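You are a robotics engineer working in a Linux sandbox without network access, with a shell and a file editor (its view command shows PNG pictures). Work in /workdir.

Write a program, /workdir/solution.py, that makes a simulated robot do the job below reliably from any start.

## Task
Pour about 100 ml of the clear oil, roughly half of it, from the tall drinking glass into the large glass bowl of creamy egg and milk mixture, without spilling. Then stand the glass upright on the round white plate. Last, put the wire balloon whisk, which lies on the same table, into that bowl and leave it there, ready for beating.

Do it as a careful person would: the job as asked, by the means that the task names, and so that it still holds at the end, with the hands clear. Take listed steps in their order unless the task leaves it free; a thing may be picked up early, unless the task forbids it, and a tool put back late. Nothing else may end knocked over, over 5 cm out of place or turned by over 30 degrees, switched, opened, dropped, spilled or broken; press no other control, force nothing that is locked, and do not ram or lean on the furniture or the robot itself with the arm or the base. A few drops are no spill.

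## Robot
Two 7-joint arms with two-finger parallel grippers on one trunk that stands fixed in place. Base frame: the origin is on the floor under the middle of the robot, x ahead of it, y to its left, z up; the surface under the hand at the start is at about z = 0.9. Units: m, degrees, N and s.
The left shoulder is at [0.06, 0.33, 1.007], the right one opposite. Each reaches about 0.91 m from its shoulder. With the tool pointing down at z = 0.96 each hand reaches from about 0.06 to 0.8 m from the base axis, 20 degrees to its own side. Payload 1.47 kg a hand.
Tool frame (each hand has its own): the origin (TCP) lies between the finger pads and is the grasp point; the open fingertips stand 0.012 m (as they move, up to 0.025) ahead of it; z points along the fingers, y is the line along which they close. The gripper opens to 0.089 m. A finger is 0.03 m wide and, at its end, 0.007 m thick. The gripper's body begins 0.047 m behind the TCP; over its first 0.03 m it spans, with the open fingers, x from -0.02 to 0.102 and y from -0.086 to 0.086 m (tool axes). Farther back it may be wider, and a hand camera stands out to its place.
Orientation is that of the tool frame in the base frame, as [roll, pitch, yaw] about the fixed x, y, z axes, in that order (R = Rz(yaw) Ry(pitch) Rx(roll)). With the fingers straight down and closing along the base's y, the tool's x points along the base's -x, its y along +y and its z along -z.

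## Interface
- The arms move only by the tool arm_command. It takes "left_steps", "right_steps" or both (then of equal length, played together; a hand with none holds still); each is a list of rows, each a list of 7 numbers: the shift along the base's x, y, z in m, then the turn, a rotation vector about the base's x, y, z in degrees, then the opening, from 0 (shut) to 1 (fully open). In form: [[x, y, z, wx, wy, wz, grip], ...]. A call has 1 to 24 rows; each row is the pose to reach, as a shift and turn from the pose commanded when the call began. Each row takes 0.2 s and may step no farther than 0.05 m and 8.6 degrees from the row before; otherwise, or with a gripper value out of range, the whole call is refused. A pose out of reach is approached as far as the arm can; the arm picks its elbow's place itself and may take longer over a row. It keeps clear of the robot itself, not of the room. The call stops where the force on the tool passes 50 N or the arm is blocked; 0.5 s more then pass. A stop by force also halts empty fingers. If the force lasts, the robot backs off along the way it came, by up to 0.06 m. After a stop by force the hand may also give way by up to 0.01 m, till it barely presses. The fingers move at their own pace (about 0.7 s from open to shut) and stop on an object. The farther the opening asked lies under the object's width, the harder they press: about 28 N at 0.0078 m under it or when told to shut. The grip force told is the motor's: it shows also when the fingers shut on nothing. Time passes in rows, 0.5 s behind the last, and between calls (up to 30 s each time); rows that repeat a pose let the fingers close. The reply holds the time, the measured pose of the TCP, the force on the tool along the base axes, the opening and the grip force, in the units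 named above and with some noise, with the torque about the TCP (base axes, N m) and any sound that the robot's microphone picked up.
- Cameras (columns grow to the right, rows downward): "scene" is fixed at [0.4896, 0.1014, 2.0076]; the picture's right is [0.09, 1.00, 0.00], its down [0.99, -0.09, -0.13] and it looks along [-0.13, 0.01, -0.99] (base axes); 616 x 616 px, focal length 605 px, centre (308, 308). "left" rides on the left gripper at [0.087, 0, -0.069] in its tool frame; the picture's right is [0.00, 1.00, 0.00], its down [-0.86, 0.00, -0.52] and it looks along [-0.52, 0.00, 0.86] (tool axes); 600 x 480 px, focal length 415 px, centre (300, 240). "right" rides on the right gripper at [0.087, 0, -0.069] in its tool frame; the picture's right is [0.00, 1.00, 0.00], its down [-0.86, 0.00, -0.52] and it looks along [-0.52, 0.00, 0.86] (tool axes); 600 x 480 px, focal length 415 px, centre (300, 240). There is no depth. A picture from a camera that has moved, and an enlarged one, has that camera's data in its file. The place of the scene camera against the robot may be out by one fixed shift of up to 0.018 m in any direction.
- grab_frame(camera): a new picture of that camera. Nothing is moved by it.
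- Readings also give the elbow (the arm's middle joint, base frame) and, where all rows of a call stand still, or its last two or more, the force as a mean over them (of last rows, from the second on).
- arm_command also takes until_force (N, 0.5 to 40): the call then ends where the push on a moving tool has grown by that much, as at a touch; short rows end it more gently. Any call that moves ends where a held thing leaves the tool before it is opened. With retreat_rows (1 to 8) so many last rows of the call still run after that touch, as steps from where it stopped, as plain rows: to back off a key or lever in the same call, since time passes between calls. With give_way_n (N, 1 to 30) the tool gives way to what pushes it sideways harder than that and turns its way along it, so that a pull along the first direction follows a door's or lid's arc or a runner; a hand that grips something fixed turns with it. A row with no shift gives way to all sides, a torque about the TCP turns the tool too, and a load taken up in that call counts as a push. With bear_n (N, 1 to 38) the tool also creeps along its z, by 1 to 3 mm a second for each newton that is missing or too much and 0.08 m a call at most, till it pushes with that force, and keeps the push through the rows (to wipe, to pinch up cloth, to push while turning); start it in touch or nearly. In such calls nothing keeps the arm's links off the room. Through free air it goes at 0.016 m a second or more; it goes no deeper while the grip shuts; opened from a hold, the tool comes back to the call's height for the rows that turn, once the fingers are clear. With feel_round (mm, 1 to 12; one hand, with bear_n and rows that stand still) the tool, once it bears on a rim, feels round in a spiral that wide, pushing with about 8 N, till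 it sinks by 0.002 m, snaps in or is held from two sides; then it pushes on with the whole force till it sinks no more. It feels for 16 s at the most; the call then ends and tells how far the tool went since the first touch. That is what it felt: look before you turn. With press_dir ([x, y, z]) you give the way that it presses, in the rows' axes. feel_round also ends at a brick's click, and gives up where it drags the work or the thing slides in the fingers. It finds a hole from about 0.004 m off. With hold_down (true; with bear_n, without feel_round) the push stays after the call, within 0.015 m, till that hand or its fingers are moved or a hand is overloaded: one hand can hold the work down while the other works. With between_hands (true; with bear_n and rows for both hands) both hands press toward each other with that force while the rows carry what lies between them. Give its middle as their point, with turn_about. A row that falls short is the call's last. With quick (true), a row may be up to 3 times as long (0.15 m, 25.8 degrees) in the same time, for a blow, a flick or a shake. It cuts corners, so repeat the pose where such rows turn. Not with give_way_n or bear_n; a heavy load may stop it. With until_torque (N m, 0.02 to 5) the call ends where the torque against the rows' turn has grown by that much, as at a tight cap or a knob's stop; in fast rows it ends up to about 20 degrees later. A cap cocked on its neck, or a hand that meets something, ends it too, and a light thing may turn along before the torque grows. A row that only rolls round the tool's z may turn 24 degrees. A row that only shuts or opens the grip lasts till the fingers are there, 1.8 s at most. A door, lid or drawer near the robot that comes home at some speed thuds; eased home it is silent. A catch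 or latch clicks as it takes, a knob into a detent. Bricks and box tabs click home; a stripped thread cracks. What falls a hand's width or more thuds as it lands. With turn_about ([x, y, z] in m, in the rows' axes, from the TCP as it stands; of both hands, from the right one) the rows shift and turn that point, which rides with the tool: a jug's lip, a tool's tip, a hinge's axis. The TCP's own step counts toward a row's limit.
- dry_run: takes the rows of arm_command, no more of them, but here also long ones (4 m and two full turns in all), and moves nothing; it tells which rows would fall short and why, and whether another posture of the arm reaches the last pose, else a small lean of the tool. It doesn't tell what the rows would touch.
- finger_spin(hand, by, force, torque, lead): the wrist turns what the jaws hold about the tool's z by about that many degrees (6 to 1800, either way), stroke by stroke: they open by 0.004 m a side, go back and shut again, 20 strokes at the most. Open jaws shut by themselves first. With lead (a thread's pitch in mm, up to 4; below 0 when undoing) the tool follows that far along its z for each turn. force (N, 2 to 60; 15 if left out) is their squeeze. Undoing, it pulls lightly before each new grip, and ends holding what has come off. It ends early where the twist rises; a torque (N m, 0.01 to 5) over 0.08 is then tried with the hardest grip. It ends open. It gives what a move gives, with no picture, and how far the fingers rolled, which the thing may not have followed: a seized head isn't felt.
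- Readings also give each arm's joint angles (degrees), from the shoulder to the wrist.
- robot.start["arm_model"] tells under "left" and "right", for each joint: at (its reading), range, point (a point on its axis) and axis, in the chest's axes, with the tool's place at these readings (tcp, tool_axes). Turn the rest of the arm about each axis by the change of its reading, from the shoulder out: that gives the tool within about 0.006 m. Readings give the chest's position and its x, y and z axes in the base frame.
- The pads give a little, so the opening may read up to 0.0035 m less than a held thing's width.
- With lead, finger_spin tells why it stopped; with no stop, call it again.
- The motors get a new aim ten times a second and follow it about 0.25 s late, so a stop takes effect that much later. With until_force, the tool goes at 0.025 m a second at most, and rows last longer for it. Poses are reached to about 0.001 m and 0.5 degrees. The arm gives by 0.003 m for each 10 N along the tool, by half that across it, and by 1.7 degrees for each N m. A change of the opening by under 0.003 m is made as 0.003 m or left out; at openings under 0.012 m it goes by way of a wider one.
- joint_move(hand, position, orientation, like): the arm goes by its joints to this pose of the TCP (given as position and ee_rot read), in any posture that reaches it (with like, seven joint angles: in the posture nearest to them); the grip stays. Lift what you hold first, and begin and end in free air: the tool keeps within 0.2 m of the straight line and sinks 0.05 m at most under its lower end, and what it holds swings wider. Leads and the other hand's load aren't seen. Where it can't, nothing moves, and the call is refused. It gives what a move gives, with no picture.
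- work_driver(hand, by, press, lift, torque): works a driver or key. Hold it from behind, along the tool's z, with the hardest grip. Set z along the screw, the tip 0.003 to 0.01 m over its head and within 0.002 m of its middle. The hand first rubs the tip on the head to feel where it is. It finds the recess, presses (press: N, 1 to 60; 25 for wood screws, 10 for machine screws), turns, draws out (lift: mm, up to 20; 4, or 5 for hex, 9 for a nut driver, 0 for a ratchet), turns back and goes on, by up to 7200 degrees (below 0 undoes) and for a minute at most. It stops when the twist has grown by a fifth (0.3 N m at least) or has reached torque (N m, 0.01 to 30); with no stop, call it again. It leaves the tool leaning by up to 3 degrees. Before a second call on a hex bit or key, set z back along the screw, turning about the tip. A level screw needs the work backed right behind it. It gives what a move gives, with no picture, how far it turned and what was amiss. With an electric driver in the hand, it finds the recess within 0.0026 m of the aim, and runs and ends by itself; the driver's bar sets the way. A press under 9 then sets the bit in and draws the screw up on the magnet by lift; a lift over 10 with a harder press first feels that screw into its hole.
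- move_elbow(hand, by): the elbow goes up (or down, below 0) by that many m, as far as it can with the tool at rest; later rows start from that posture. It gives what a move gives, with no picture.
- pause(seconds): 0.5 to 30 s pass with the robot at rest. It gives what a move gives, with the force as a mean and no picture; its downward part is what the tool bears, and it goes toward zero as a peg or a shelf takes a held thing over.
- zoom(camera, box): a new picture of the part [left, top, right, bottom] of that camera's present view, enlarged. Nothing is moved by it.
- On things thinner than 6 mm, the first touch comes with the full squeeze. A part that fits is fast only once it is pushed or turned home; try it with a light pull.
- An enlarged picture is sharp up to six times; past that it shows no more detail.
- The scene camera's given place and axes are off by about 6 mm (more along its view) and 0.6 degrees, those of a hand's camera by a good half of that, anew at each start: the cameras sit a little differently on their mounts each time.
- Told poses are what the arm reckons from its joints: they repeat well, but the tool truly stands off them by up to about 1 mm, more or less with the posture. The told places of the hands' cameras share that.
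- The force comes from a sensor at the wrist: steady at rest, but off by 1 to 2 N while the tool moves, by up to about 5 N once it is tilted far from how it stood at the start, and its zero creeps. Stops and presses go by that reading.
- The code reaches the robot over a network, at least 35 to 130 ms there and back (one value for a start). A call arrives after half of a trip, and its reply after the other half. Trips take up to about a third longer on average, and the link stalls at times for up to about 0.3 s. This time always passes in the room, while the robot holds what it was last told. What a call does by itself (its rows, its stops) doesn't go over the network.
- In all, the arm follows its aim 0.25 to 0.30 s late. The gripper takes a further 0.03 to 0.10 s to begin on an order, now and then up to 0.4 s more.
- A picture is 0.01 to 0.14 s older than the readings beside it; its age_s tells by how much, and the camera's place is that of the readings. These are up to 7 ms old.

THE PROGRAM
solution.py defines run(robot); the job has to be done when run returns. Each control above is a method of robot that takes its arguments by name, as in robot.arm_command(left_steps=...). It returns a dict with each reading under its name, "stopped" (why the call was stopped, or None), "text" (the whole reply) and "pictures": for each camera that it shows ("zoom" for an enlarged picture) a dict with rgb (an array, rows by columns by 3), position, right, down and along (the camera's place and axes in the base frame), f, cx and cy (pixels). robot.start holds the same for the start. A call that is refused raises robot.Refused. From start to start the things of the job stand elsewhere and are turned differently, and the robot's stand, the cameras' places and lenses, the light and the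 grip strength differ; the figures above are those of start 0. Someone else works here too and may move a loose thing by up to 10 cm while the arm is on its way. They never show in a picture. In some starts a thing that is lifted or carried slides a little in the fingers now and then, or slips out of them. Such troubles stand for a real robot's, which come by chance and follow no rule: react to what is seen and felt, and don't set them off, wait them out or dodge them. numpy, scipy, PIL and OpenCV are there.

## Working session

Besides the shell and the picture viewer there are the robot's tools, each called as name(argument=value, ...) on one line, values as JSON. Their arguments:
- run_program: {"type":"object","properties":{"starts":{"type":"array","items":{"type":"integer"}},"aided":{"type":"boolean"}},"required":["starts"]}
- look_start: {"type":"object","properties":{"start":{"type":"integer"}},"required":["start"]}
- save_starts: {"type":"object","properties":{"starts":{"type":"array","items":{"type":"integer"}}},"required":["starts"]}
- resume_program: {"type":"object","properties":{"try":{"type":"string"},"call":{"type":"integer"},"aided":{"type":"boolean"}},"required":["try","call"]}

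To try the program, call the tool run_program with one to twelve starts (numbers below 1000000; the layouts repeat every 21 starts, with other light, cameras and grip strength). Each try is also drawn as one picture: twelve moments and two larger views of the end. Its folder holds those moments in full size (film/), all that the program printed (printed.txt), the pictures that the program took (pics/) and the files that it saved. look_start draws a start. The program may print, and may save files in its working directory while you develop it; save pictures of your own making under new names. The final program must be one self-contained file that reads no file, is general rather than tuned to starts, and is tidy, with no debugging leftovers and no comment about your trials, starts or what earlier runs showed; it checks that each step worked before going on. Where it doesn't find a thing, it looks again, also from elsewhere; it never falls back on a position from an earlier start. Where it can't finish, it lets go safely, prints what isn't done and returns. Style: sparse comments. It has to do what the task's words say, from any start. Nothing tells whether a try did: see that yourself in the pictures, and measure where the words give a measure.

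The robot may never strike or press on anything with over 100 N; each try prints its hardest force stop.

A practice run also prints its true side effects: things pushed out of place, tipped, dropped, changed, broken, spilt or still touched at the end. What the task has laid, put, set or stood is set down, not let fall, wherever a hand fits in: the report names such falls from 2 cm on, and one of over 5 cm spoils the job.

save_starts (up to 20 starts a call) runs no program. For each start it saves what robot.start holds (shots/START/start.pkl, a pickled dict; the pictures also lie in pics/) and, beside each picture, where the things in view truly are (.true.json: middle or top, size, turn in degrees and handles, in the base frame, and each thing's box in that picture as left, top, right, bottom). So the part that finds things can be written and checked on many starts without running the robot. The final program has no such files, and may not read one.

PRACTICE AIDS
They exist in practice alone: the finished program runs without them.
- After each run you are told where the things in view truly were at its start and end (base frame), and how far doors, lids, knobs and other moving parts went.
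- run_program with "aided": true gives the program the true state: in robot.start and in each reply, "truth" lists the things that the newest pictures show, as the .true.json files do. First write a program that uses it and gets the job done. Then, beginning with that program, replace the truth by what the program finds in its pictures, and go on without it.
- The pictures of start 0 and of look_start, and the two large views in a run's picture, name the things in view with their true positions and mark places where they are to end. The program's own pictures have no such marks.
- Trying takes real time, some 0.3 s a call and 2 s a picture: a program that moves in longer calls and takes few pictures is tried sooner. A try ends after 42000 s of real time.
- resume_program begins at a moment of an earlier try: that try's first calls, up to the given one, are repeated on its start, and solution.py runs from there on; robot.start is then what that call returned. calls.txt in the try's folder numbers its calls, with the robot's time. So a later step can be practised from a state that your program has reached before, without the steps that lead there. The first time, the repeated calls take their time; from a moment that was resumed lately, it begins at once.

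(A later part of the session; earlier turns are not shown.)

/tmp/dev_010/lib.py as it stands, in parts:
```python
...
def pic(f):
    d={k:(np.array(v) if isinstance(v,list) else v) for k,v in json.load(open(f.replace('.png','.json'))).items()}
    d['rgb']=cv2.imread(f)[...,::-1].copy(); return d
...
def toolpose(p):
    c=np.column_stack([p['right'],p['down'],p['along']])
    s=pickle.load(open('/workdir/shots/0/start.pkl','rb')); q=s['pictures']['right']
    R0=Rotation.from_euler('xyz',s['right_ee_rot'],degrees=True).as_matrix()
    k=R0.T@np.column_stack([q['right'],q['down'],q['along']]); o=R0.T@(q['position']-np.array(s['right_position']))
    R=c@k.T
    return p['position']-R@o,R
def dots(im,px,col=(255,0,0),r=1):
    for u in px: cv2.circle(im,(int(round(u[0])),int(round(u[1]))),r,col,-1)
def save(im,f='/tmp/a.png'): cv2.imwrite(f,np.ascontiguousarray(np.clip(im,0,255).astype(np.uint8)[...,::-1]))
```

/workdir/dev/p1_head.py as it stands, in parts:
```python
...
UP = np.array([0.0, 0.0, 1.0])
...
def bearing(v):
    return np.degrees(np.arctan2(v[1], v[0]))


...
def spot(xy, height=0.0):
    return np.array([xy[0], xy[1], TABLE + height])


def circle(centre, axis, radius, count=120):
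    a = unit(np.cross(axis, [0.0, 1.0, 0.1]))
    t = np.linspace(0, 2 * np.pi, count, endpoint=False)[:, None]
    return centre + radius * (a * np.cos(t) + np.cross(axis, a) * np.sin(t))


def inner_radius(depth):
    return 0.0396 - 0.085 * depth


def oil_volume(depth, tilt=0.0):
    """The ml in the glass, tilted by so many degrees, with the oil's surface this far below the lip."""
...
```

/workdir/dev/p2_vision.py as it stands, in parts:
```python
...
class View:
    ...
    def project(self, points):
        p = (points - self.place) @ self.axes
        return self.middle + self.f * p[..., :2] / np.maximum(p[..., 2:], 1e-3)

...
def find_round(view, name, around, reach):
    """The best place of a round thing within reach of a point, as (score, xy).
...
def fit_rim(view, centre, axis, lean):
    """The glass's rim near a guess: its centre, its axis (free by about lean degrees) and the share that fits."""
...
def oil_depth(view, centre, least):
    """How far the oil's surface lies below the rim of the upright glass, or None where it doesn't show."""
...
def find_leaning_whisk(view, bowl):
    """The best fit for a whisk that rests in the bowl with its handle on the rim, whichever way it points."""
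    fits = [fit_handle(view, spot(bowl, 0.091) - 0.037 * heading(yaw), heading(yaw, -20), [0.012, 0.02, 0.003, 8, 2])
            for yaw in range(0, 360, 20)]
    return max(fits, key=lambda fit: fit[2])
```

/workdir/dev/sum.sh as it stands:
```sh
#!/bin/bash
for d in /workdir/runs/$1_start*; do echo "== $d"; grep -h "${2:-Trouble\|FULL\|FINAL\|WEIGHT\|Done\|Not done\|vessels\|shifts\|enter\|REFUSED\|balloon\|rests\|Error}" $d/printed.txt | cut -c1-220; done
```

```bash
cd /workdir; grep -n "held glass\|oil_depth\|mount right\|WEIGHT\|TILT" runs/012_start20/printed.txt | cut -c1-130; ls runs/012_start20/pics | grep right.png | tr '\n' ' '
cat > /tmp/t6.py <<'E'
exec(open('/workdir/dev/lib.py').read())
import re
for d in sorted(glob.glob('/workdir/runs/012_start*')):
    t=open(d+'/printed.txt').read()
    b=np.array(eval(re.sub(r'\s+',',',re.findall(r'TRUE bowl (\[.*?\])',t)[0].replace('[ ','[').replace(' ]',']'))))
    out=[]
    for c in ('scene','left','right'):
        p=pic(sorted(glob.glob(f'{d}/pics/*_{c}.png'))[-1])
        m=np.zeros(4) if c=='scene' else np.array([float(x) for x in re.findall(r'mount '+c+r' \[(.*?)\]',t)[-1].split()])
        v=View(p,m); xy=find_round(v,'bowl',b,0.05)[1] if c=='scene' else b[:2]
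        mm,a,f=find_leaning_whisk(v,xy); out.append((c,(mm-spot(xy)).round(3).tolist(),round(bearing(a)),round(float(f),2)))
    print(d[-7:],*out)
E
python3 /tmp/t6.py
```

```text
10:  [11.0] mount right [-0.0003 -0.001  -0.0042 -0.1706] 1.0
36:  [46.1] held glass [ 0.0422  0.0004 -0.0065] [ 0.9654 -0.0024 -0.2607] 0.98 0.0756
41:  [51.7] held glass [ 0.0419  0.0002 -0.0062] [ 0.9659 -0.0023 -0.2589] 0.95 0.0756
42:  [51.7] oil_depth 0.0394 0.04 0.25
45:  [54.8] held glass [ 0.0421  0.0004 -0.0063] [ 0.9656 -0.0027 -0.2598] 0.97 0.0756
46:  [54.8] oil_depth 0.0393 0.0395 0.26
49:  [58.3] held glass [ 0.0418  0.0005 -0.006 ] [ 0.9651 -0.0042 -0.2617] 0.91 0.0756
50:  [58.3] oil_depth 0.0393 0.04 0.27
52:  [58.3] held glass [ 0.0418  0.0005 -0.0059] [ 0.9654 -0.0036 -0.2606] 0.92 0.0756
57:  [62.3] held glass [ 0.0412  0.001  -0.0063] [ 0.9657 -0.0031 -0.2595] 0.98 0.0756
58:  [72.9] WEIGHT before -3.083 0.068
62:  [77.6] held glass [ 0.0413 -0.0001 -0.0065] [ 0.9648 -0.0022 -0.263 ] 0.97 0.0756
67:  [87.7] held glass [ 0.0412 -0.0007 -0.0067] [ 0.9656 -0.0015 -0.2599] 0.86 0.0756
74:  [119.5] WEIGHT after -2.493 0.074
75:  [119.5] TILT 64.19999999999982
78:  [122.8] held glass [ 0.0418  0.0002 -0.0063] [ 0.9662 -0.0034 -0.2576] 0.98 0.0756
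79:  [122.8] oil_depth 0.0661 0.0663 0.28
82:  [126.3] held glass [ 0.0419  0.0004 -0.0059] [ 0.9662 -0.0037 -0.2579] 0.98 0.0756
83:  [126.3] oil_depth 0.0651 0.0653 0.29
86:  [129.6] held glass [ 0.0421  0.0003 -0.0063] [ 0.9661 -0.0041 -0.258 ] 0.98 0.0756
87:  [129.6] oil_depth 0.064 0.0648 0.24
91:  [129.6] held glass [ 0.042   0.0003 -0.0063] [ 0.9658 -0.0043 -0.2592] 0.99 0.0756
96:  [134.9] held glass [ 0.0421  0.0005 -0.0052] [ 0.9652 -0.002  -0.2613] 0.83 0.0756
102:  [137.2] held glass [ 0.0426  0.0004 -0.0052] [ 0.9646 -0.0047 -0.2637] 0.96 0.0756
107:  [141.7] held glass [ 0.0421  0.0004 -0.0051] [ 0.9651 -0.0044 -0.2619] 0.95 0.0756
109:  [146.1] oil_depth 0.0652 0.0645 0.16
000_right.png 007_right.png 014_right.png 016_right.png 019_right.png 021_right.png 023_right.png 027_right.png 032_right.png 035_right.png 039_right.png 041_right.png 044_right.png 055_right.png 060_right.png 080_right.png 083_right.png 087_right.png 089_right.png 092_right.png 096_right.png 097_right.png 100_right.png 104_right.png 142_right.png start13 ('scene', [-0.034, 0.014, 0.095], -29, 0.66) ('left', [-0.038, 0.002, 0.086], -44, 0.6) ('right', [-0.006, -0.017, 0.084], 83, 0.63)
start14 ('scene', [-0.031, 0.024, 0.092], -28, 0.64) ('left', [-0.037, 0.01, 0.09], -48, 0.6) ('right', [-0.029, 0.026, 0.091], -26, 0.7)
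start15 ('scene', [-0.027, 0.026, 0.09], -4, 0.52) ('left', [-0.013, 0.028, 0.087], -14, 0.63) ('right', [-0.045, -0.029, 0.087], 88, 0.61)
start16 ('scene', [-0.03, 0.02, 0.093], -30, 0.68) ('left', [-0.033, 0.022, 0.093], -31, 0.67) ('right', [-0.01, -0.014, 0.089], 98, 0.61)
start17 ('scene', [-0.037, 0.01, 0.091], -18, 0.56) ('left', [-0.033, 0.009, 0.095], -18, 0.69) ('right', [-0.031, 0.019, 0.089], -8, 0.65)
start18 ('scene', [-0.032, 0.022, 0.093], -32, 0.69) ('left', [-0.039, 0.022, 0.092], -31, 0.63) ('right', [-0.022, -0.022, 0.086], 101, 0.63)
start19 ('scene', [-0.036, 0.01, 0.09], -17, 0.71) ('left', [-0.035, 0.006, 0.094], -18, 0.64) ('right', [-0.025, -0.017, 0.086], 99, 0.62)
start20 ('scene', [-0.034, 0.017, 0.092], -33, 0.74) ('left', [-0.036, 0.015, 0.093], -31, 0.69) ('right', [-0.001, -0.032, 0.09], 84, 0.57)
```

```bash
cd /workdir; cat > /tmp/t7.py <<'E'
exec(open('/workdir/dev/lib.py').read())
m=np.array([-0.0003,-0.001,-0.0042,-0.1706]); hp,ha=np.array([0.042,0.0003,-0.0063]),np.array([0.9658,-0.0043,-0.2592])
ims=[]
for n in ('035','083','104'):
    p=pic(f'/workdir/runs/012_start20/pics/{n}_right.png'); v=View(p,m); tcp,R=toolpose(p)
    c,a,s=fit_rim(v,*((tcp+R@hp,R@ha) if n!='104' else (np.array([0.4287,-0.1566,1.0143]),UP)),3.0)
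    d=oil_depth(v,c,0.012); im=p['rgb'].copy()
    dots(im,v.project(circle(c-d*UP,UP,inner_radius(d),16)),(255,0,0),2)
    cv2.putText(im,f'{n} depth {d:.4f} {oil_volume(d):.0f} ml',(5,20),0,0.6,(0,0,255),2); ims.append(im)
save(np.hstack(ims))
E
python3 /tmp/t7.py
```

```text
oil_depth 0.0393 0.0395 0.26
oil_depth 0.0645 0.0645 0.31
oil_depth 0.0651 0.0645 0.16
```

View /tmp/a.png

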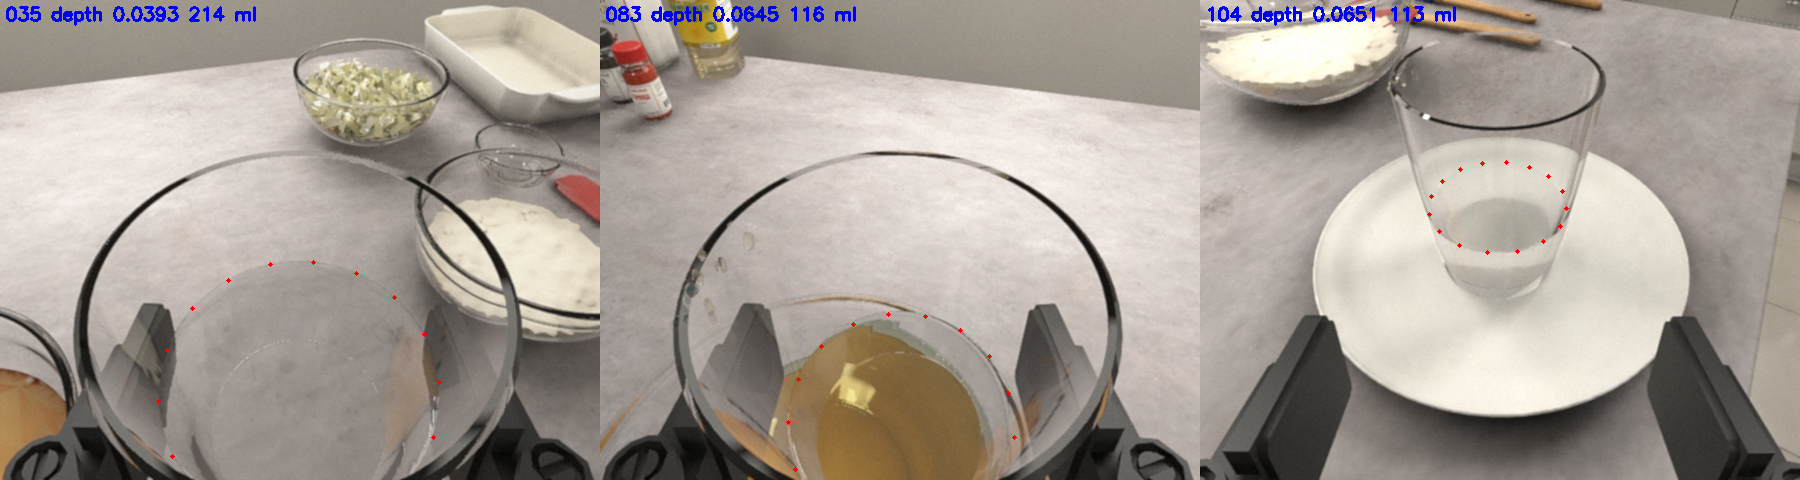

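```bash
cd /workdir/dev; ls -la; cat build.sh; cat p1_head.py; cat p5_job.py
```

```text
total 120
drwxr-xr-x 2 agent agent  4096 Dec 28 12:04 .
drwxr-xr-x 8 agent agent  4096 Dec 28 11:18 ..
-rw-r--r-- 1 agent agent  2666 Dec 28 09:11 base.py
-rwxr-xr-x 1 agent agent   173 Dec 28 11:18 build.sh
-rw-r--r-- 1 agent agent  1459 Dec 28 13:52 debug.py
-rw-r--r-- 1 agent agent   585 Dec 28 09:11 e1.py
-rw-r--r-- 1 agent agent  2343 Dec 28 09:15 e2.py
-rw-r--r-- 1 agent agent   623 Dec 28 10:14 e3.py
-rw-r--r-- 1 agent agent  1918 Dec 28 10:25 e4.py
-rw-r--r-- 1 agent agent  2251 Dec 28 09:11 kin.py
-rw-r--r-- 1 agent agent  1483 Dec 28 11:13 lib.py
-rw-r--r-- 1 agent agent   552 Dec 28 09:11 mont.py
-rw-r--r-- 1 agent agent  3429 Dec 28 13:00 p1_head.py
-rw-r--r-- 1 agent agent 16655 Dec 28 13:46 p2_vision.py
-rw-r--r-- 1 agent agent 10326 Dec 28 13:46 p3_arm.py
-rw-r--r-- 1 agent agent  4395 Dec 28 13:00 p4_rig.py
-rw-r--r-- 1 agent agent 23795 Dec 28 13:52 p5_job.py
-rwxr-xr-x 1 agent agent   215 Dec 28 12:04 sum.sh
#!/bin/bash
cd /workdir/dev
cat p1_head.py p2_vision.py p3_arm.py p4_rig.py p5_job.py debug.py > ../solution.py
python3 -m py_compile ../solution.py && wc -l ../solution.py
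"""Pour 100 ml of oil into the egg bowl, stand the glass on the plate, leave the whisk in the bowl."""
from dataclasses import dataclass
from itertools import product

import cv2
import numpy as np
from scipy.optimize import least_squares
from scipy.spatial.transform import Rotation

UP = np.array([0.0, 0.0, 1.0])
TABLE = 0.9
NEAR_EDGE = 0.22
MIDDLE = np.array([0.6, 0.0])
JAW = 0.0887
WANTED = 100.0
OTHER = {"left": "right", "right": "left"}
PARKING = {"left": np.array([0.3, 0.33, 1.28]), "right": np.array([0.3, -0.33, 1.28])}
YAWS = range(-105, 106, 15)
POURS = list(product(YAWS, (1, -1)))
LOOKOUTS = ((0.45, 0.4), (0.62, 0.35), (0.55, 0.08))
# The least score at which a thing counts as seen, in a search no wider than NARROW and in a wider one.
NARROW = 0.14
SURE = {"glass": (0.5, 0.5), "bowl": (0.35, 0.5), "plate": (0.35, 0.5), "whisk": (0.2, 0.22)}

# Radius and height of each round thing's rim.
RIMS = {"glass": (0.040, 0.108), "bowl": (0.111, 0.101), "plate": (0.099, 0.019)}
VESSEL_HEIGHT = 0.09
GLASS_HEIGHT, GLASS_DEPTH, PLATE_FLOOR = 0.108, 0.099, 0.006
GLASS_PITCH, CARRY_HEIGHT = 15.0, 0.135

# The whisk's radius along its axis, from the handle's end to the tip, and how it lies on a table.
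WHISK_ALONG = np.array([-0.140, -0.050, -0.025, -0.015, 0.030, 0.070, 0.095, 0.115, 0.130, 0.138])
WHISK_RADIUS = np.array([0.0105, 0.0105, 0.008, 0.006, 0.019, 0.029, 0.032, 0.028, 0.017, 0.0])
HANDLE_ALONG = np.array([-0.139, -0.122, -0.056, -0.029, -0.024, -0.017])
HANDLE_RADIUS = np.array([0.0092, 0.0104, 0.0104, 0.0081, 0.0084, 0.0084])
WHISK_HEIGHT, WHISK_SLOPE = 0.022, 5.0
WHISK_GRASP, BALLOON = -0.105, 0.1
WHISK_LEAN, BALLOON_REST = 24.0, 0.048


def unit(v):
    v = np.asarray(v, float)
    return v / np.maximum(np.linalg.norm(v, axis=-1, keepdims=True), 1e-12)


def turn(axis, degrees):
    return Rotation.from_rotvec(unit(axis) * np.radians(degrees)).as_matrix()


def heading(yaw, rise=0.0):
    yaw, rise = np.radians([yaw, rise])
    return np.array([np.cos(yaw) * np.cos(rise), np.sin(yaw) * np.cos(rise), np.sin(rise)])


def bearing(v):
    return np.degrees(np.arctan2(v[1], v[0]))


def distance(a, b):
    return float(np.linalg.norm(np.subtract(a[:2], b[:2])))


def spot(xy, height=0.0):
    return np.array([xy[0], xy[1], TABLE + height])


def circle(centre, axis, radius, count=120):
    a = unit(np.cross(axis, [0.0, 1.0, 0.1]))
    t = np.linspace(0, 2 * np.pi, count, endpoint=False)[:, None]
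    return centre + radius * (a * np.cos(t) + np.cross(axis, a) * np.sin(t))


def inner_radius(depth):
    return 0.0396 - 0.085 * depth


def oil_volume(depth, tilt=0.0):
    """The ml in the glass, tilted by so many degrees, with the oil's surface this far below the lip."""
    down = (np.arange(200) + 0.5) * GLASS_DEPTH / 200
    radius = inner_radius(down)
    cos, sin = np.cos(np.radians(tilt)), max(np.sin(np.radians(tilt)), 1e-6)
    chord = np.clip((inner_radius(0) - (down * cos - depth) / sin) / radius, -1, 1)
    area = radius ** 2 * (np.arccos(chord) - chord * np.sqrt(1 - chord ** 2))
    return 1e6 * GLASS_DEPTH * area.mean()


def depth_for(ml):
    return min(np.arange(0, GLASS_DEPTH, 0.0005), key=lambda depth: abs(oil_volume(depth) - ml))


def tilt_for(ml):
    """The tilt at which so much oil stays in the glass; it stands a little over the lip before it runs."""
    return min(np.arange(15, 85, 0.2), key=lambda tilt: abs(oil_volume(-0.0035, tilt) - ml))


# ---------------------------------------------------------------- the job

class Job:
    def __init__(self, robot):
        self.rig = Rig(robot)
        self.places = {}
        self.whisk_yaw = 0.0
        self.doubted = set()
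        self.vessels = None
        self.hold = None
        self.depth = None
        self.regrasps = 0
        self.whisk_taken = False

    # Finding things

    def spot_in(self, view, name, around, reach):
        """Note where a thing is if the picture shows it. Gives whether it does."""
        if name == "whisk":
            score, xy, yaw = find_whisk(view, around, reach)
        else:
            (score, xy), yaw = find_round(view, name, around, reach), self.whisk_yaw
        note("spot", name, round(score, 2), xy, yaw, reach)
        if score < SURE[name][reach > NARROW]:
            return False
        self.places[name], self.whisk_yaw = xy, yaw
        return True

    def free_hands(self):
        return [hand for hand in OTHER if not self.hold or self.hold.hand != hand]

    def locate(self, name):
        """Look where the thing was, then over the whole table, then from close by with the free hands."""
        if name not in self.doubted:
            if name in self.places and self.spot_in(self.rig.look("scene"), name, self.places[name], NARROW):
                return
            if any(self.spot_in(self.rig.look(camera), name, MIDDLE, 0.7) for camera in ("scene", *self.free_hands())):
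                return
        self.doubted.discard(name)
        for hand in self.free_hands():
            found = any(self.search_at(hand, name, np.array([x, y * np.sign(PARKING[hand][1])])) for x, y in LOOKOUTS)
            self.park(hand)
            if found:
                return
        raise Trouble(f"the {name} was not found")

    def search_at(self, hand, name, xy):
        return self.jump(hand, overlook(xy, 0, 0.42)) and self.spot_in(self.rig.look(hand), name, xy, 0.3)

    def survey(self, *names):
        for hand in self.free_hands():
            self.park(hand)
        if self.vessels is None:
            self.learn_table()
        for name in names:
            self.locate(name)

    def learn_table(self):
        """Line the scene camera up with the hands' cameras, and note the vessels that aren't part of the job."""
        scene, *close = (self.rig.look(camera) for camera in ("scene", *OTHER))
        rough = {name: self.places[name] for name in RIMS if self.spot_in(scene, name, MIDDLE, 0.7)}
        seen = [(find_round(view, name, xy, 0.045), xy) for name, xy in rough.items() for view in close]
        shifts = [there - xy for (score, there), xy in seen if score > 0.5]
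        note("shifts", np.round(shifts, 4).tolist())
        if shifts:
            self.rig.mounts["scene"][:3] = scene.axes.T @ np.r_[np.median(shifts, axis=0), 0]
        rims = find_vessels(scene) + [(xy, radius) for view in close for xy, radius in find_vessels(view)
                                      if not scene.inside(scene.project(circle(spot(xy, VESSEL_HEIGHT), UP, radius))).all()]
        self.vessels = [(*xy, radius + 0.01, TABLE + VESSEL_HEIGHT + 0.01) for xy, radius in rims
                        if all(distance(xy, at) > RIMS[name][0] + radius - 0.03 for name, at in rough.items())]
        note("vessels", np.round(self.vessels, 3).tolist())
        self.spot_in(self.rig.look("scene"), "whisk", MIDDLE, 0.7)

    def has_moved(self, name, hand):
        """Look again at a round thing that the hand is near. Gives whether it has left its place."""
        before, best = self.places[name], (0.0, None)
        for camera in ("scene", OTHER[hand], hand):
            if best[0] < 0.55:
                best = max(best, find_round(self.rig.look(camera), name, before, NARROW), key=lambda seen: seen[0])
                note("again", name, camera, round(best[0], 2), best[1])
        if best[0] < SURE[name][0]:
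            raise Trouble(f"the {name} is no longer in sight")
        self.places[name] = best[1]
        return distance(before, best[1]) > 0.015

    # Planning

    def plan(self, hand, stages, without=None, jump=False):
        far_side = PARKING[OTHER[hand]]
        obstacles = [(0, 0, 0.06, 2), (0.06, far_side[1], 0.12, 2), (*far_side[:2], 0.12, 2), *(self.vessels or [])]
        for name, xy in self.places.items():
            if name == without:
                continue
            if name == "whisk":
                obstacles += [(*(xy + along * heading(self.whisk_yaw)[:2]), radius + 0.01, TABLE + 2 * radius)
                              for along, radius in zip(WHISK_ALONG, WHISK_RADIUS)]
            else:
                obstacles.append((*xy, RIMS[name][0] + 0.003, TABLE + RIMS[name][1]))
        return self.rig.arms[hand].plan(self.rig.joints(hand), stages, np.array(obstacles), jump)

    def park(self, hand):
        """Take an empty hand up and out of the way."""
        rig = self.rig
        place, tool = rig.pose(hand)
        if np.linalg.norm(place - PARKING[hand]) < 0.02:
            return
        if place[2] < TABLE + 0.25:
            rig.drive(hand, [(spot(place, 0.26), tool)], 0.025, 5.0)
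        routes = park_routes(hand, rig.pose(hand))
        plans = self.plan(hand, [routes])
        note("park", hand, [(round(cost, 2), picks) for cost, _, picks in plans])
        if plans:
            rig.drive(hand, routes[plans[0][2][0]], 0.035, 7.0)
        elif not self.jump(hand, routes[0][-1]):
            rig.drive(hand, [(PARKING[hand], tool)], 0.035, 7.0)
        note("parked", hand, rig.pose(hand)[0], rig.joints(hand))
        if rig.grip[hand] < 1:
            rig.set_grip(hand, 1.0)

    def jump(self, hand, pose):
        return any(self.rig.try_jump(hand, pose, posture) for _, posture, _ in self.plan(hand, [[[pose]]], jump=True))

    def enter(self, name, options):
        """Bring a hand to the start of the best way to a thing. options(hand) lists (cost, posture, pose, choice)."""
        for hand in ("left", "right") if self.places[name][1] > 0.1 else ("right", "left"):
            for cost, posture, pose, choice in sorted(options(hand), key=lambda option: option[0]):
                if self.rig.try_jump(hand, pose, posture):
                    note("enter", name, hand, cost, choice)
                    return hand, choice
        raise Trouble(f"no safe way to the {name} was found")

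    def best(self, choices, *stages):
        """The choice whose route, in the first stage, suits the holding arm best."""
        plans = self.plan(self.hold.hand, [stage(self.hold) for stage in stages], without=self.hold.name)
        if not plans:
            raise Trouble(f"no safe way on with the {self.hold.name} was found")
        note("best", plans[0][0], choices[plans[0][2][0]])
        return choices[plans[0][2][0]]

    def pour_routes(self, hold):
        return [pour_route(hold, self.places["bowl"], yaw, side) for yaw, side in POURS]

    def stand_routes(self, hold):
        return [stand_route(hold, self.places["plate"], yaw) for yaw in YAWS]

    def whisk_routes(self, hold):
        return [whisk_route(hold, self.places["bowl"], yaw) for yaw in YAWS]

    # Holding

    def close_on(self, hold, grip, width):
        hold.taken_at, hold.taken_from = self.rig.pose(hold.hand), self.places[hold.name]
        self.rig.set_grip(hold.hand, grip)
        hold.width = self.rig.opening(hold.hand)
        note("grip", hold.name, hold.width)
        if abs(hold.width - width) > 0.006:
            raise Trouble(f"the fingers missed the {hold.name}")
        self.hold = hold

    def still_held(self):
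        return abs(self.rig.opening(self.hold.hand) - self.hold.width) < 0.009

    def check_hold(self):
        """See how the held thing sits in the fingers now. Gives the picture if it shows that clearly."""
        hold = self.hold
        view = self.rig.look(hold.hand)
        if not self.still_held():
            raise Trouble(f"the {hold.name} has left the fingers")
        tcp, tool = pose = self.rig.pose(hold.hand)
        if hold.name == "glass":
            point, axis, fit = fit_held_rim(view, *hold.place(pose), tool[:, 2])
        else:
            point, axis, fit = fit_handle(view, *hold.place(pose), [0.008, 0.001, 0.004, 0.7, 9])
        note("held", hold.name, tool.T @ (point - tcp), tool.T @ axis, round(fit, 2), self.rig.opening(hold.hand))
        if fit < 0.62:
            if abs(self.rig.opening(hold.hand) - hold.width) > 0.0008:
                raise Trouble(f"the {hold.name} has shifted in the fingers and does not show clearly")
            return None
        hold.point, hold.width = tool.T @ (point - tcp), self.rig.opening(hold.hand)
        if hold.name == "whisk" or np.linalg.norm(tool.T @ axis - hold.axis) > np.radians(1.5):
            hold.axis = tool.T @ axis
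        return view

    def let_go(self, grip):
        self.rig.set_grip(self.hold.hand, grip)
        self.hold = None

    def back_off(self, hand):
        """Draw open fingers back from the glass, if they are about it."""
        tcp, tool = self.rig.pose(hand)
        gap = distance(tcp, self.places.get("glass", [9, 9]))
        if gap < 0.08 and tcp[2] < TABLE + GLASS_HEIGHT + 0.04:
            self.rig.drive(hand, [(tcp - (0.11 - gap) * heading(bearing(tool[:, 2])) + 0.008 * UP, tool)], 0.012, 5.0)

    # The glass

    def take_glass(self, *onward):
        self.survey("glass", "bowl", "plate")
        rim = spot(self.places["glass"], GLASS_HEIGHT)

        def options(hand):
            hold = glass_hold(hand)
            routes = [glass_approach(hand, rim, yaw) + [carried(hold, rim, yaw)] for yaw in YAWS]
            plans = self.plan(hand, [routes, *(stage(hold) for stage in onward)], without="glass", jump=True)
            return [(cost, posture, routes[picks[0]][0], YAWS[picks[0]]) for cost, posture, picks in plans]

        hand, yaw = self.enter("glass", options)
        view = self.rig.look(hand)
        if not self.spot_in(view, "glass", rim, NARROW):
            self.doubted.add("glass")
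            raise Trouble("the glass does not show from close by")
        if distance(rim, self.places["glass"]) > 0.03:
            raise Trouble("the glass has been moved")
        rim = self.confirm_glass(view, spot(self.places["glass"], GLASS_HEIGHT), 0.015)
        for station, slack in enumerate((0.012, 0.012, 0.008, 0.004), 1):
            self.rig.move(hand, glass_approach(hand, rim, yaw)[station], step=0.02)
            rim = self.confirm_glass(self.rig.look(hand), rim, slack)
            if station == 1 and self.has_moved("bowl", hand):
                raise Trouble("the bowl has been moved")
        tcp, tool = self.rig.pose(hand)
        self.close_on(Hold("glass", hand, tool.T @ (rim - tcp), tool.T @ UP), 0.5, 0.076)
        self.rig.move(hand, (tcp + 0.015 * UP, tool), step=0.005)
        self.check_hold()
        self.rig.move(hand, carried(self.hold, rim, yaw), step=0.02)

    def confirm_glass(self, view, rim, slack):
        seen, _, fit = fit_rim(view, rim, UP, 0.2)
        note("rim", seen, round(fit, 2))
        if fit < 0.55 or distance(seen, rim) > slack or abs(seen[2] - rim[2]) > 0.012:
            raise Trouble("the glass is not where it was")
        self.places["glass"] = seen[:2]
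        return seen

    def glass_has_slid(self):
        """Whether the fingers are so far off their place on the glass that it is to be taken anew."""
        slide = np.linalg.norm(self.hold.point - glass_hold(self.hold.hand).point)
        return slide > (0.013 if self.regrasps < 2 else 0.026)

    def check_pouring_hold(self):
        self.check_hold()
        if self.glass_has_slid():
            raise Trouble("the glass has slid in the fingers")

    def level(self, least):
        """The oil's depth under the rim of the held glass, read at several heights; None unless they agree."""
        hold, depths, agreeing = self.hold, [], []
        pose = self.rig.pose(hold.hand)
        xy, yaw = hold.place(pose)[0], bearing(pose[1][:, 2])
        for rise in (0.04, 0.02, 0.0, 0.03, 0.06, 0.01):
            self.rig.move(hold.hand, carried(hold, xy, yaw, rise), step=0.01)
            self.rig.call("pause", seconds=1)
            view = self.check_hold()
            depth = view and oil_depth(view, hold.place(self.rig.pose(hold.hand))[0], least)
            if depth:
                depths.append(depth)
                agreeing = max(([other for other in depths if abs(other - one) < 0.002] for one in depths), key=len)
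            if len(agreeing) == 3:
                break
        return np.median(agreeing) if len(agreeing) > 1 else None

    def tip(self, yaw, side, start, end, rate):
        tilts = np.linspace(start, end, int(abs(end - start) / rate) + 2)
        self.rig.move(self.hold.hand, *(pouring(self.hold, self.places["bowl"], yaw, side, tilt) for tilt in tilts), step=0.01)

    def pour_down_to(self, ml):
        """Carry the glass to the bowl and tilt it till so much oil is left."""
        hold = self.hold
        brim, tilt = tilt_for(oil_volume(self.depth)) - 6, tilt_for(ml)
        for _ in range(4):
            self.check_pouring_hold()
            yaw, side = self.best(POURS, self.pour_routes, self.stand_routes)
            over = pour_route(hold, self.places["bowl"], yaw, side)[0]
            self.rig.move(hold.hand, over, step=0.02, rate=4.0)
            if self.has_moved("bowl", hold.hand):
                continue
            self.check_pouring_hold()
            weigh(self, "before")
            self.tip(yaw, side, 0, brim - 8, 2.0)
            if not self.has_moved("bowl", hold.hand):
                break
            self.rig.move(hold.hand, over, step=0.01, rate=2.0)
        else:
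            raise Trouble("the bowl keeps moving")
        self.check_pouring_hold()
        self.tip(yaw, side, brim - 8, brim, 1.5)
        self.tip(yaw, side, brim, tilt - 3, 0.6)
        self.check_hold()
        self.tip(yaw, side, tilt - 3, tilt, 0.6)
        self.rig.call("pause", seconds=6)
        self.tip(yaw, side, tilt, brim, 1.5)
        self.rig.call("pause", seconds=2)
        self.tip(yaw, side, brim, 0, 2.0)
        self.rig.move(hold.hand, over, step=0.01)
        weigh(self, "after")
        note("TILT", tilt)

    def pour_oil(self):
        if self.hold and self.glass_has_slid():
            self.regrasps += 1
            self.put_back()
        if not self.hold:
            self.take_glass(self.pour_routes, self.stand_routes)
        self.depth = self.depth or self.level(0.012)
        if not self.depth:
            print("The oil's level does not show; taking the amount wanted for half of it.")
            self.depth = depth_for(2 * WANTED)
        full = oil_volume(self.depth)
        self.locate("bowl")
        for extra in (0, 8, 16):
            self.pour_down_to(full - WANTED - extra)
            depth = self.level(self.depth - 0.002)
            if not depth:
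                print("The oil's level does not show after pouring; the amount goes by the tilt alone.")
                return
            note("FULL", full, "POURED", full - oil_volume(depth))
            if full - oil_volume(depth) > WANTED - 9:
                break
        print(f"Poured about {full - oil_volume(depth):.0f} ml of {full:.0f} ml.")

    def set_glass(self, xy, floor, yaw):
        """Ease the glass down from just above a place, and let go of it once it stands there."""
        hold, rig, hand = self.hold, self.rig, self.hold.hand
        rim = spot(xy, floor + GLASS_HEIGHT)
        self.check_hold()
        rig.move(hand, upright(hold, rim + 0.012 * UP, yaw), step=0.006)
        touched = rig.lower(hand, 0.022, 3)
        self.check_hold()
        stands, axis = hold.place(rig.pose(hand))
        note("stands", stands, axis)
        if not touched or abs(stands[2] - rim[2]) > 0.005 or axis[2] < np.cos(np.radians(6)):
            raise Trouble("the glass did not come to stand as it should")
        self.let_go(1.0)
        self.places["glass"] = stands[:2]
        self.back_off(hand)
        stood(self, hand, stands)

    def stand_glass(self):
        if not self.hold:
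            self.take_glass(self.stand_routes)
        hold, rig, hand = self.hold, self.rig, self.hold.hand
        self.locate("plate")
        for _ in range(4):
            self.check_hold()
            yaw = self.best(YAWS, self.stand_routes)
            over = carried(hold, self.places["plate"], yaw)
            rig.move(hand, over, step=0.02, rate=4.0)
            if self.has_moved("plate", hand):
                continue
            self.check_hold()
            rig.move(hand, upright(hold, spot(self.places["plate"], GLASS_HEIGHT + 0.045), yaw), step=0.015)
            if not self.has_moved("plate", hand):
                break
            rig.move(hand, over, step=0.02)
        else:
            raise Trouble("the plate keeps moving")
        self.set_glass(self.places["plate"], PLATE_FLOOR, yaw)
        self.survey("plate", "glass")
        if distance(self.places["glass"], self.places["plate"]) > 0.035:
            raise Trouble("the glass does not stand on the plate's middle")

    # The whisk

    def take_whisk(self):
        def options(hand):
            found = []
            for pitch in (38, 45, 52, 60, 68, 75):
                route = whisk_approach(self.places["whisk"], self.whisk_yaw, pitch)
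                hold = whisk_hold(hand, self.places["whisk"], self.whisk_yaw, route[-1])
                route.append((route[-1][0] + 0.15 * UP, route[-1][1]))
                plans = self.plan(hand, [[route], self.whisk_routes(hold)], without="whisk", jump=True)
                found += [(cost, posture, route[0], pitch) for cost, posture, _ in plans[:3]]
            return found

        hand, pitch = self.enter("whisk", options)
        middle, yaw = self.places["whisk"], self.whisk_yaw
        view = self.rig.look(hand)
        if not self.spot_in(view, "whisk", middle, NARROW):
            self.doubted.add("whisk")
            raise Trouble("the whisk does not show from close by")
        if distance(middle, self.places["whisk"]) > 0.03 or heading(yaw) @ heading(self.whisk_yaw) < 0.98:
            raise Trouble("the whisk has been moved")
        self.confirm_whisk(view)
        self.rig.grip[hand] = 0.75
        for station, step in enumerate((0.03, 0.02, 0.008), 1):
            self.rig.move(hand, whisk_approach(self.places["whisk"], self.whisk_yaw, pitch)[station], step=step)
            self.confirm_whisk(self.rig.look(hand))
        tcp, tool = pose = self.rig.pose(hand)
        self.close_on(whisk_hold(hand, self.places["whisk"], self.whisk_yaw, pose), 0.0, 0.021)
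        self.whisk_taken = True
        self.rig.move(hand, (tcp + 0.15 * UP, tool), step=0.02)

    def confirm_whisk(self, view):
        middle, axis, fit = fit_handle(view, spot(self.places["whisk"], WHISK_HEIGHT), heading(self.whisk_yaw, WHISK_SLOPE),
                                       [0.006, 0.003, 0.001, 1.5, 0.5])
        note("handle", middle, bearing(axis), round(fit, 2))
        if fit < 0.5:
            raise Trouble("the whisk is not where it was")
        self.places["whisk"], self.whisk_yaw = middle[:2], bearing(axis)

    def in_bowl(self, middle, axis):
        balloon = middle + BALLOON * axis
        note("balloon", balloon - spot(self.places["bowl"]), np.degrees(np.arcsin(axis[2])))
        return distance(balloon, self.places["bowl"]) < 0.085 and balloon[2] < TABLE + 0.075

    def whisk_rests_in_bowl(self):
        bowl = self.places["bowl"]
        score, xy, _ = find_whisk(self.rig.look("scene"), MIDDLE, 0.7)
        note("lying", score, xy)
        if score > 0.3 and distance(xy, bowl) > RIMS["bowl"][0]:
            return False
        fits = (find_leaning_whisk(self.rig.look(camera), bowl) for camera in ("scene", *OTHER))
        return any(fit > 0.55 and self.in_bowl(middle, axis) for middle, axis, fit in fits)

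    def leave_whisk(self):
        if not self.hold:
            self.survey("bowl")
            if self.whisk_taken and self.whisk_rests_in_bowl():
                return
            self.locate("whisk")
            self.take_whisk()
        hold, rig, hand = self.hold, self.rig, self.hold.hand
        self.locate("bowl")
        for _ in range(4):
            self.check_hold()
            yaw = self.best(YAWS, self.whisk_routes)
            over = whisk_route(hold, self.places["bowl"], yaw)[0]
            rig.move(hand, over, step=0.025, rate=4.0)
            if not self.has_moved("bowl", hand):
                break
        else:
            raise Trouble("the bowl keeps moving")
        for height in (0.11, BALLOON_REST + 0.025):
            self.check_hold()
            rig.move(hand, leaning(hold, self.places["bowl"], yaw, height), step=0.012)
        rig.lower(hand, 0.03, 2)
        self.check_hold()
        if not self.in_bowl(*hold.place(rig.pose(hand))):
            raise Trouble("the whisk did not reach the bowl's bottom")
        self.let_go(0.5)
        tcp, tool = rig.pose(hand)
        rig.move(hand, (tcp - 0.09 * tool[:, 2], tool), step=0.015)
        middle, _ = hold.place((tcp, tool))
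        middle, axis, fit = fit_handle(rig.look(hand), middle - 0.005 * UP, heading(yaw, -20), [0.012, 0.004, 0.004, 2, 2])
        note("rests", middle, round(fit, 2))
        self.park(hand)
        if fit < 0.45 or not self.in_bowl(middle, axis):
            raise Trouble("the whisk does not show in the bowl")

    # Getting out of trouble

    def recover(self):
        """Take what is still held back over the place it came from, and free hands out of the way."""
        if self.hold and not self.still_held():
            self.hold = None
        if self.hold:
            hold, (place, tool) = self.hold, self.hold.taken_at
            tcp, now = self.rig.pose(hold.hand)
            if hold.name == "glass":
                route = [carried(hold, xy, bearing(axes[:, 2]))
                         for xy, axes in ((hold.place((tcp, now))[0], now), (hold.taken_from, tool))]
            else:
                route = [(spot(tcp, 0.25), now), (place + 0.15 * UP, tool)]
            self.rig.drive(hold.hand, route, 0.015, 2.5)
        for hand in self.free_hands():
            if self.rig.grip[hand] < 1:
                self.rig.set_grip(hand, 1.0)
            self.back_off(hand)
            self.park(hand)

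    def put_back(self):
        """Set what is held down where it came from; the hand is over that place."""
        hold, (place, tool) = self.hold, self.hold.taken_at
        if hold.name == "glass":
            yaw = bearing(tool[:, 2])
            self.check_hold()
            self.rig.move(hold.hand, upright(hold, spot(hold.taken_from, GLASS_HEIGHT + 0.04), yaw), step=0.015)
            self.set_glass(hold.taken_from, 0.0, yaw)
        else:
            self.rig.move(hold.hand, (place + 0.04 * UP, tool), step=0.015)
            self.rig.lower(hold.hand, 0.05, 3)
            self.let_go(0.75)

    def give_up(self):
        self.recover()
        if self.hold:
            self.put_back()
            self.recover()


def attempt(job, step):
    for again in range(8):
        try:
            if again:
                job.recover()
            step()
            return True
        except Trouble as trouble:
            print(f"Trouble: {trouble}.")
    return False


def run(robot):
    job = Job(robot)
    steps = [("pouring the oil", job.pour_oil), ("standing the glass on the plate", job.stand_glass),
             ("putting the whisk into the bowl", job.leave_whisk)]
    while steps and attempt(job, steps[0][1]):
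        steps.pop(0)
    if steps:
        attempt(job, job.give_up)
        print("Not done: " + ", ".join(name for name, _ in steps) + ".")
    else:
        print("Done.")
        snapshot(job)
```

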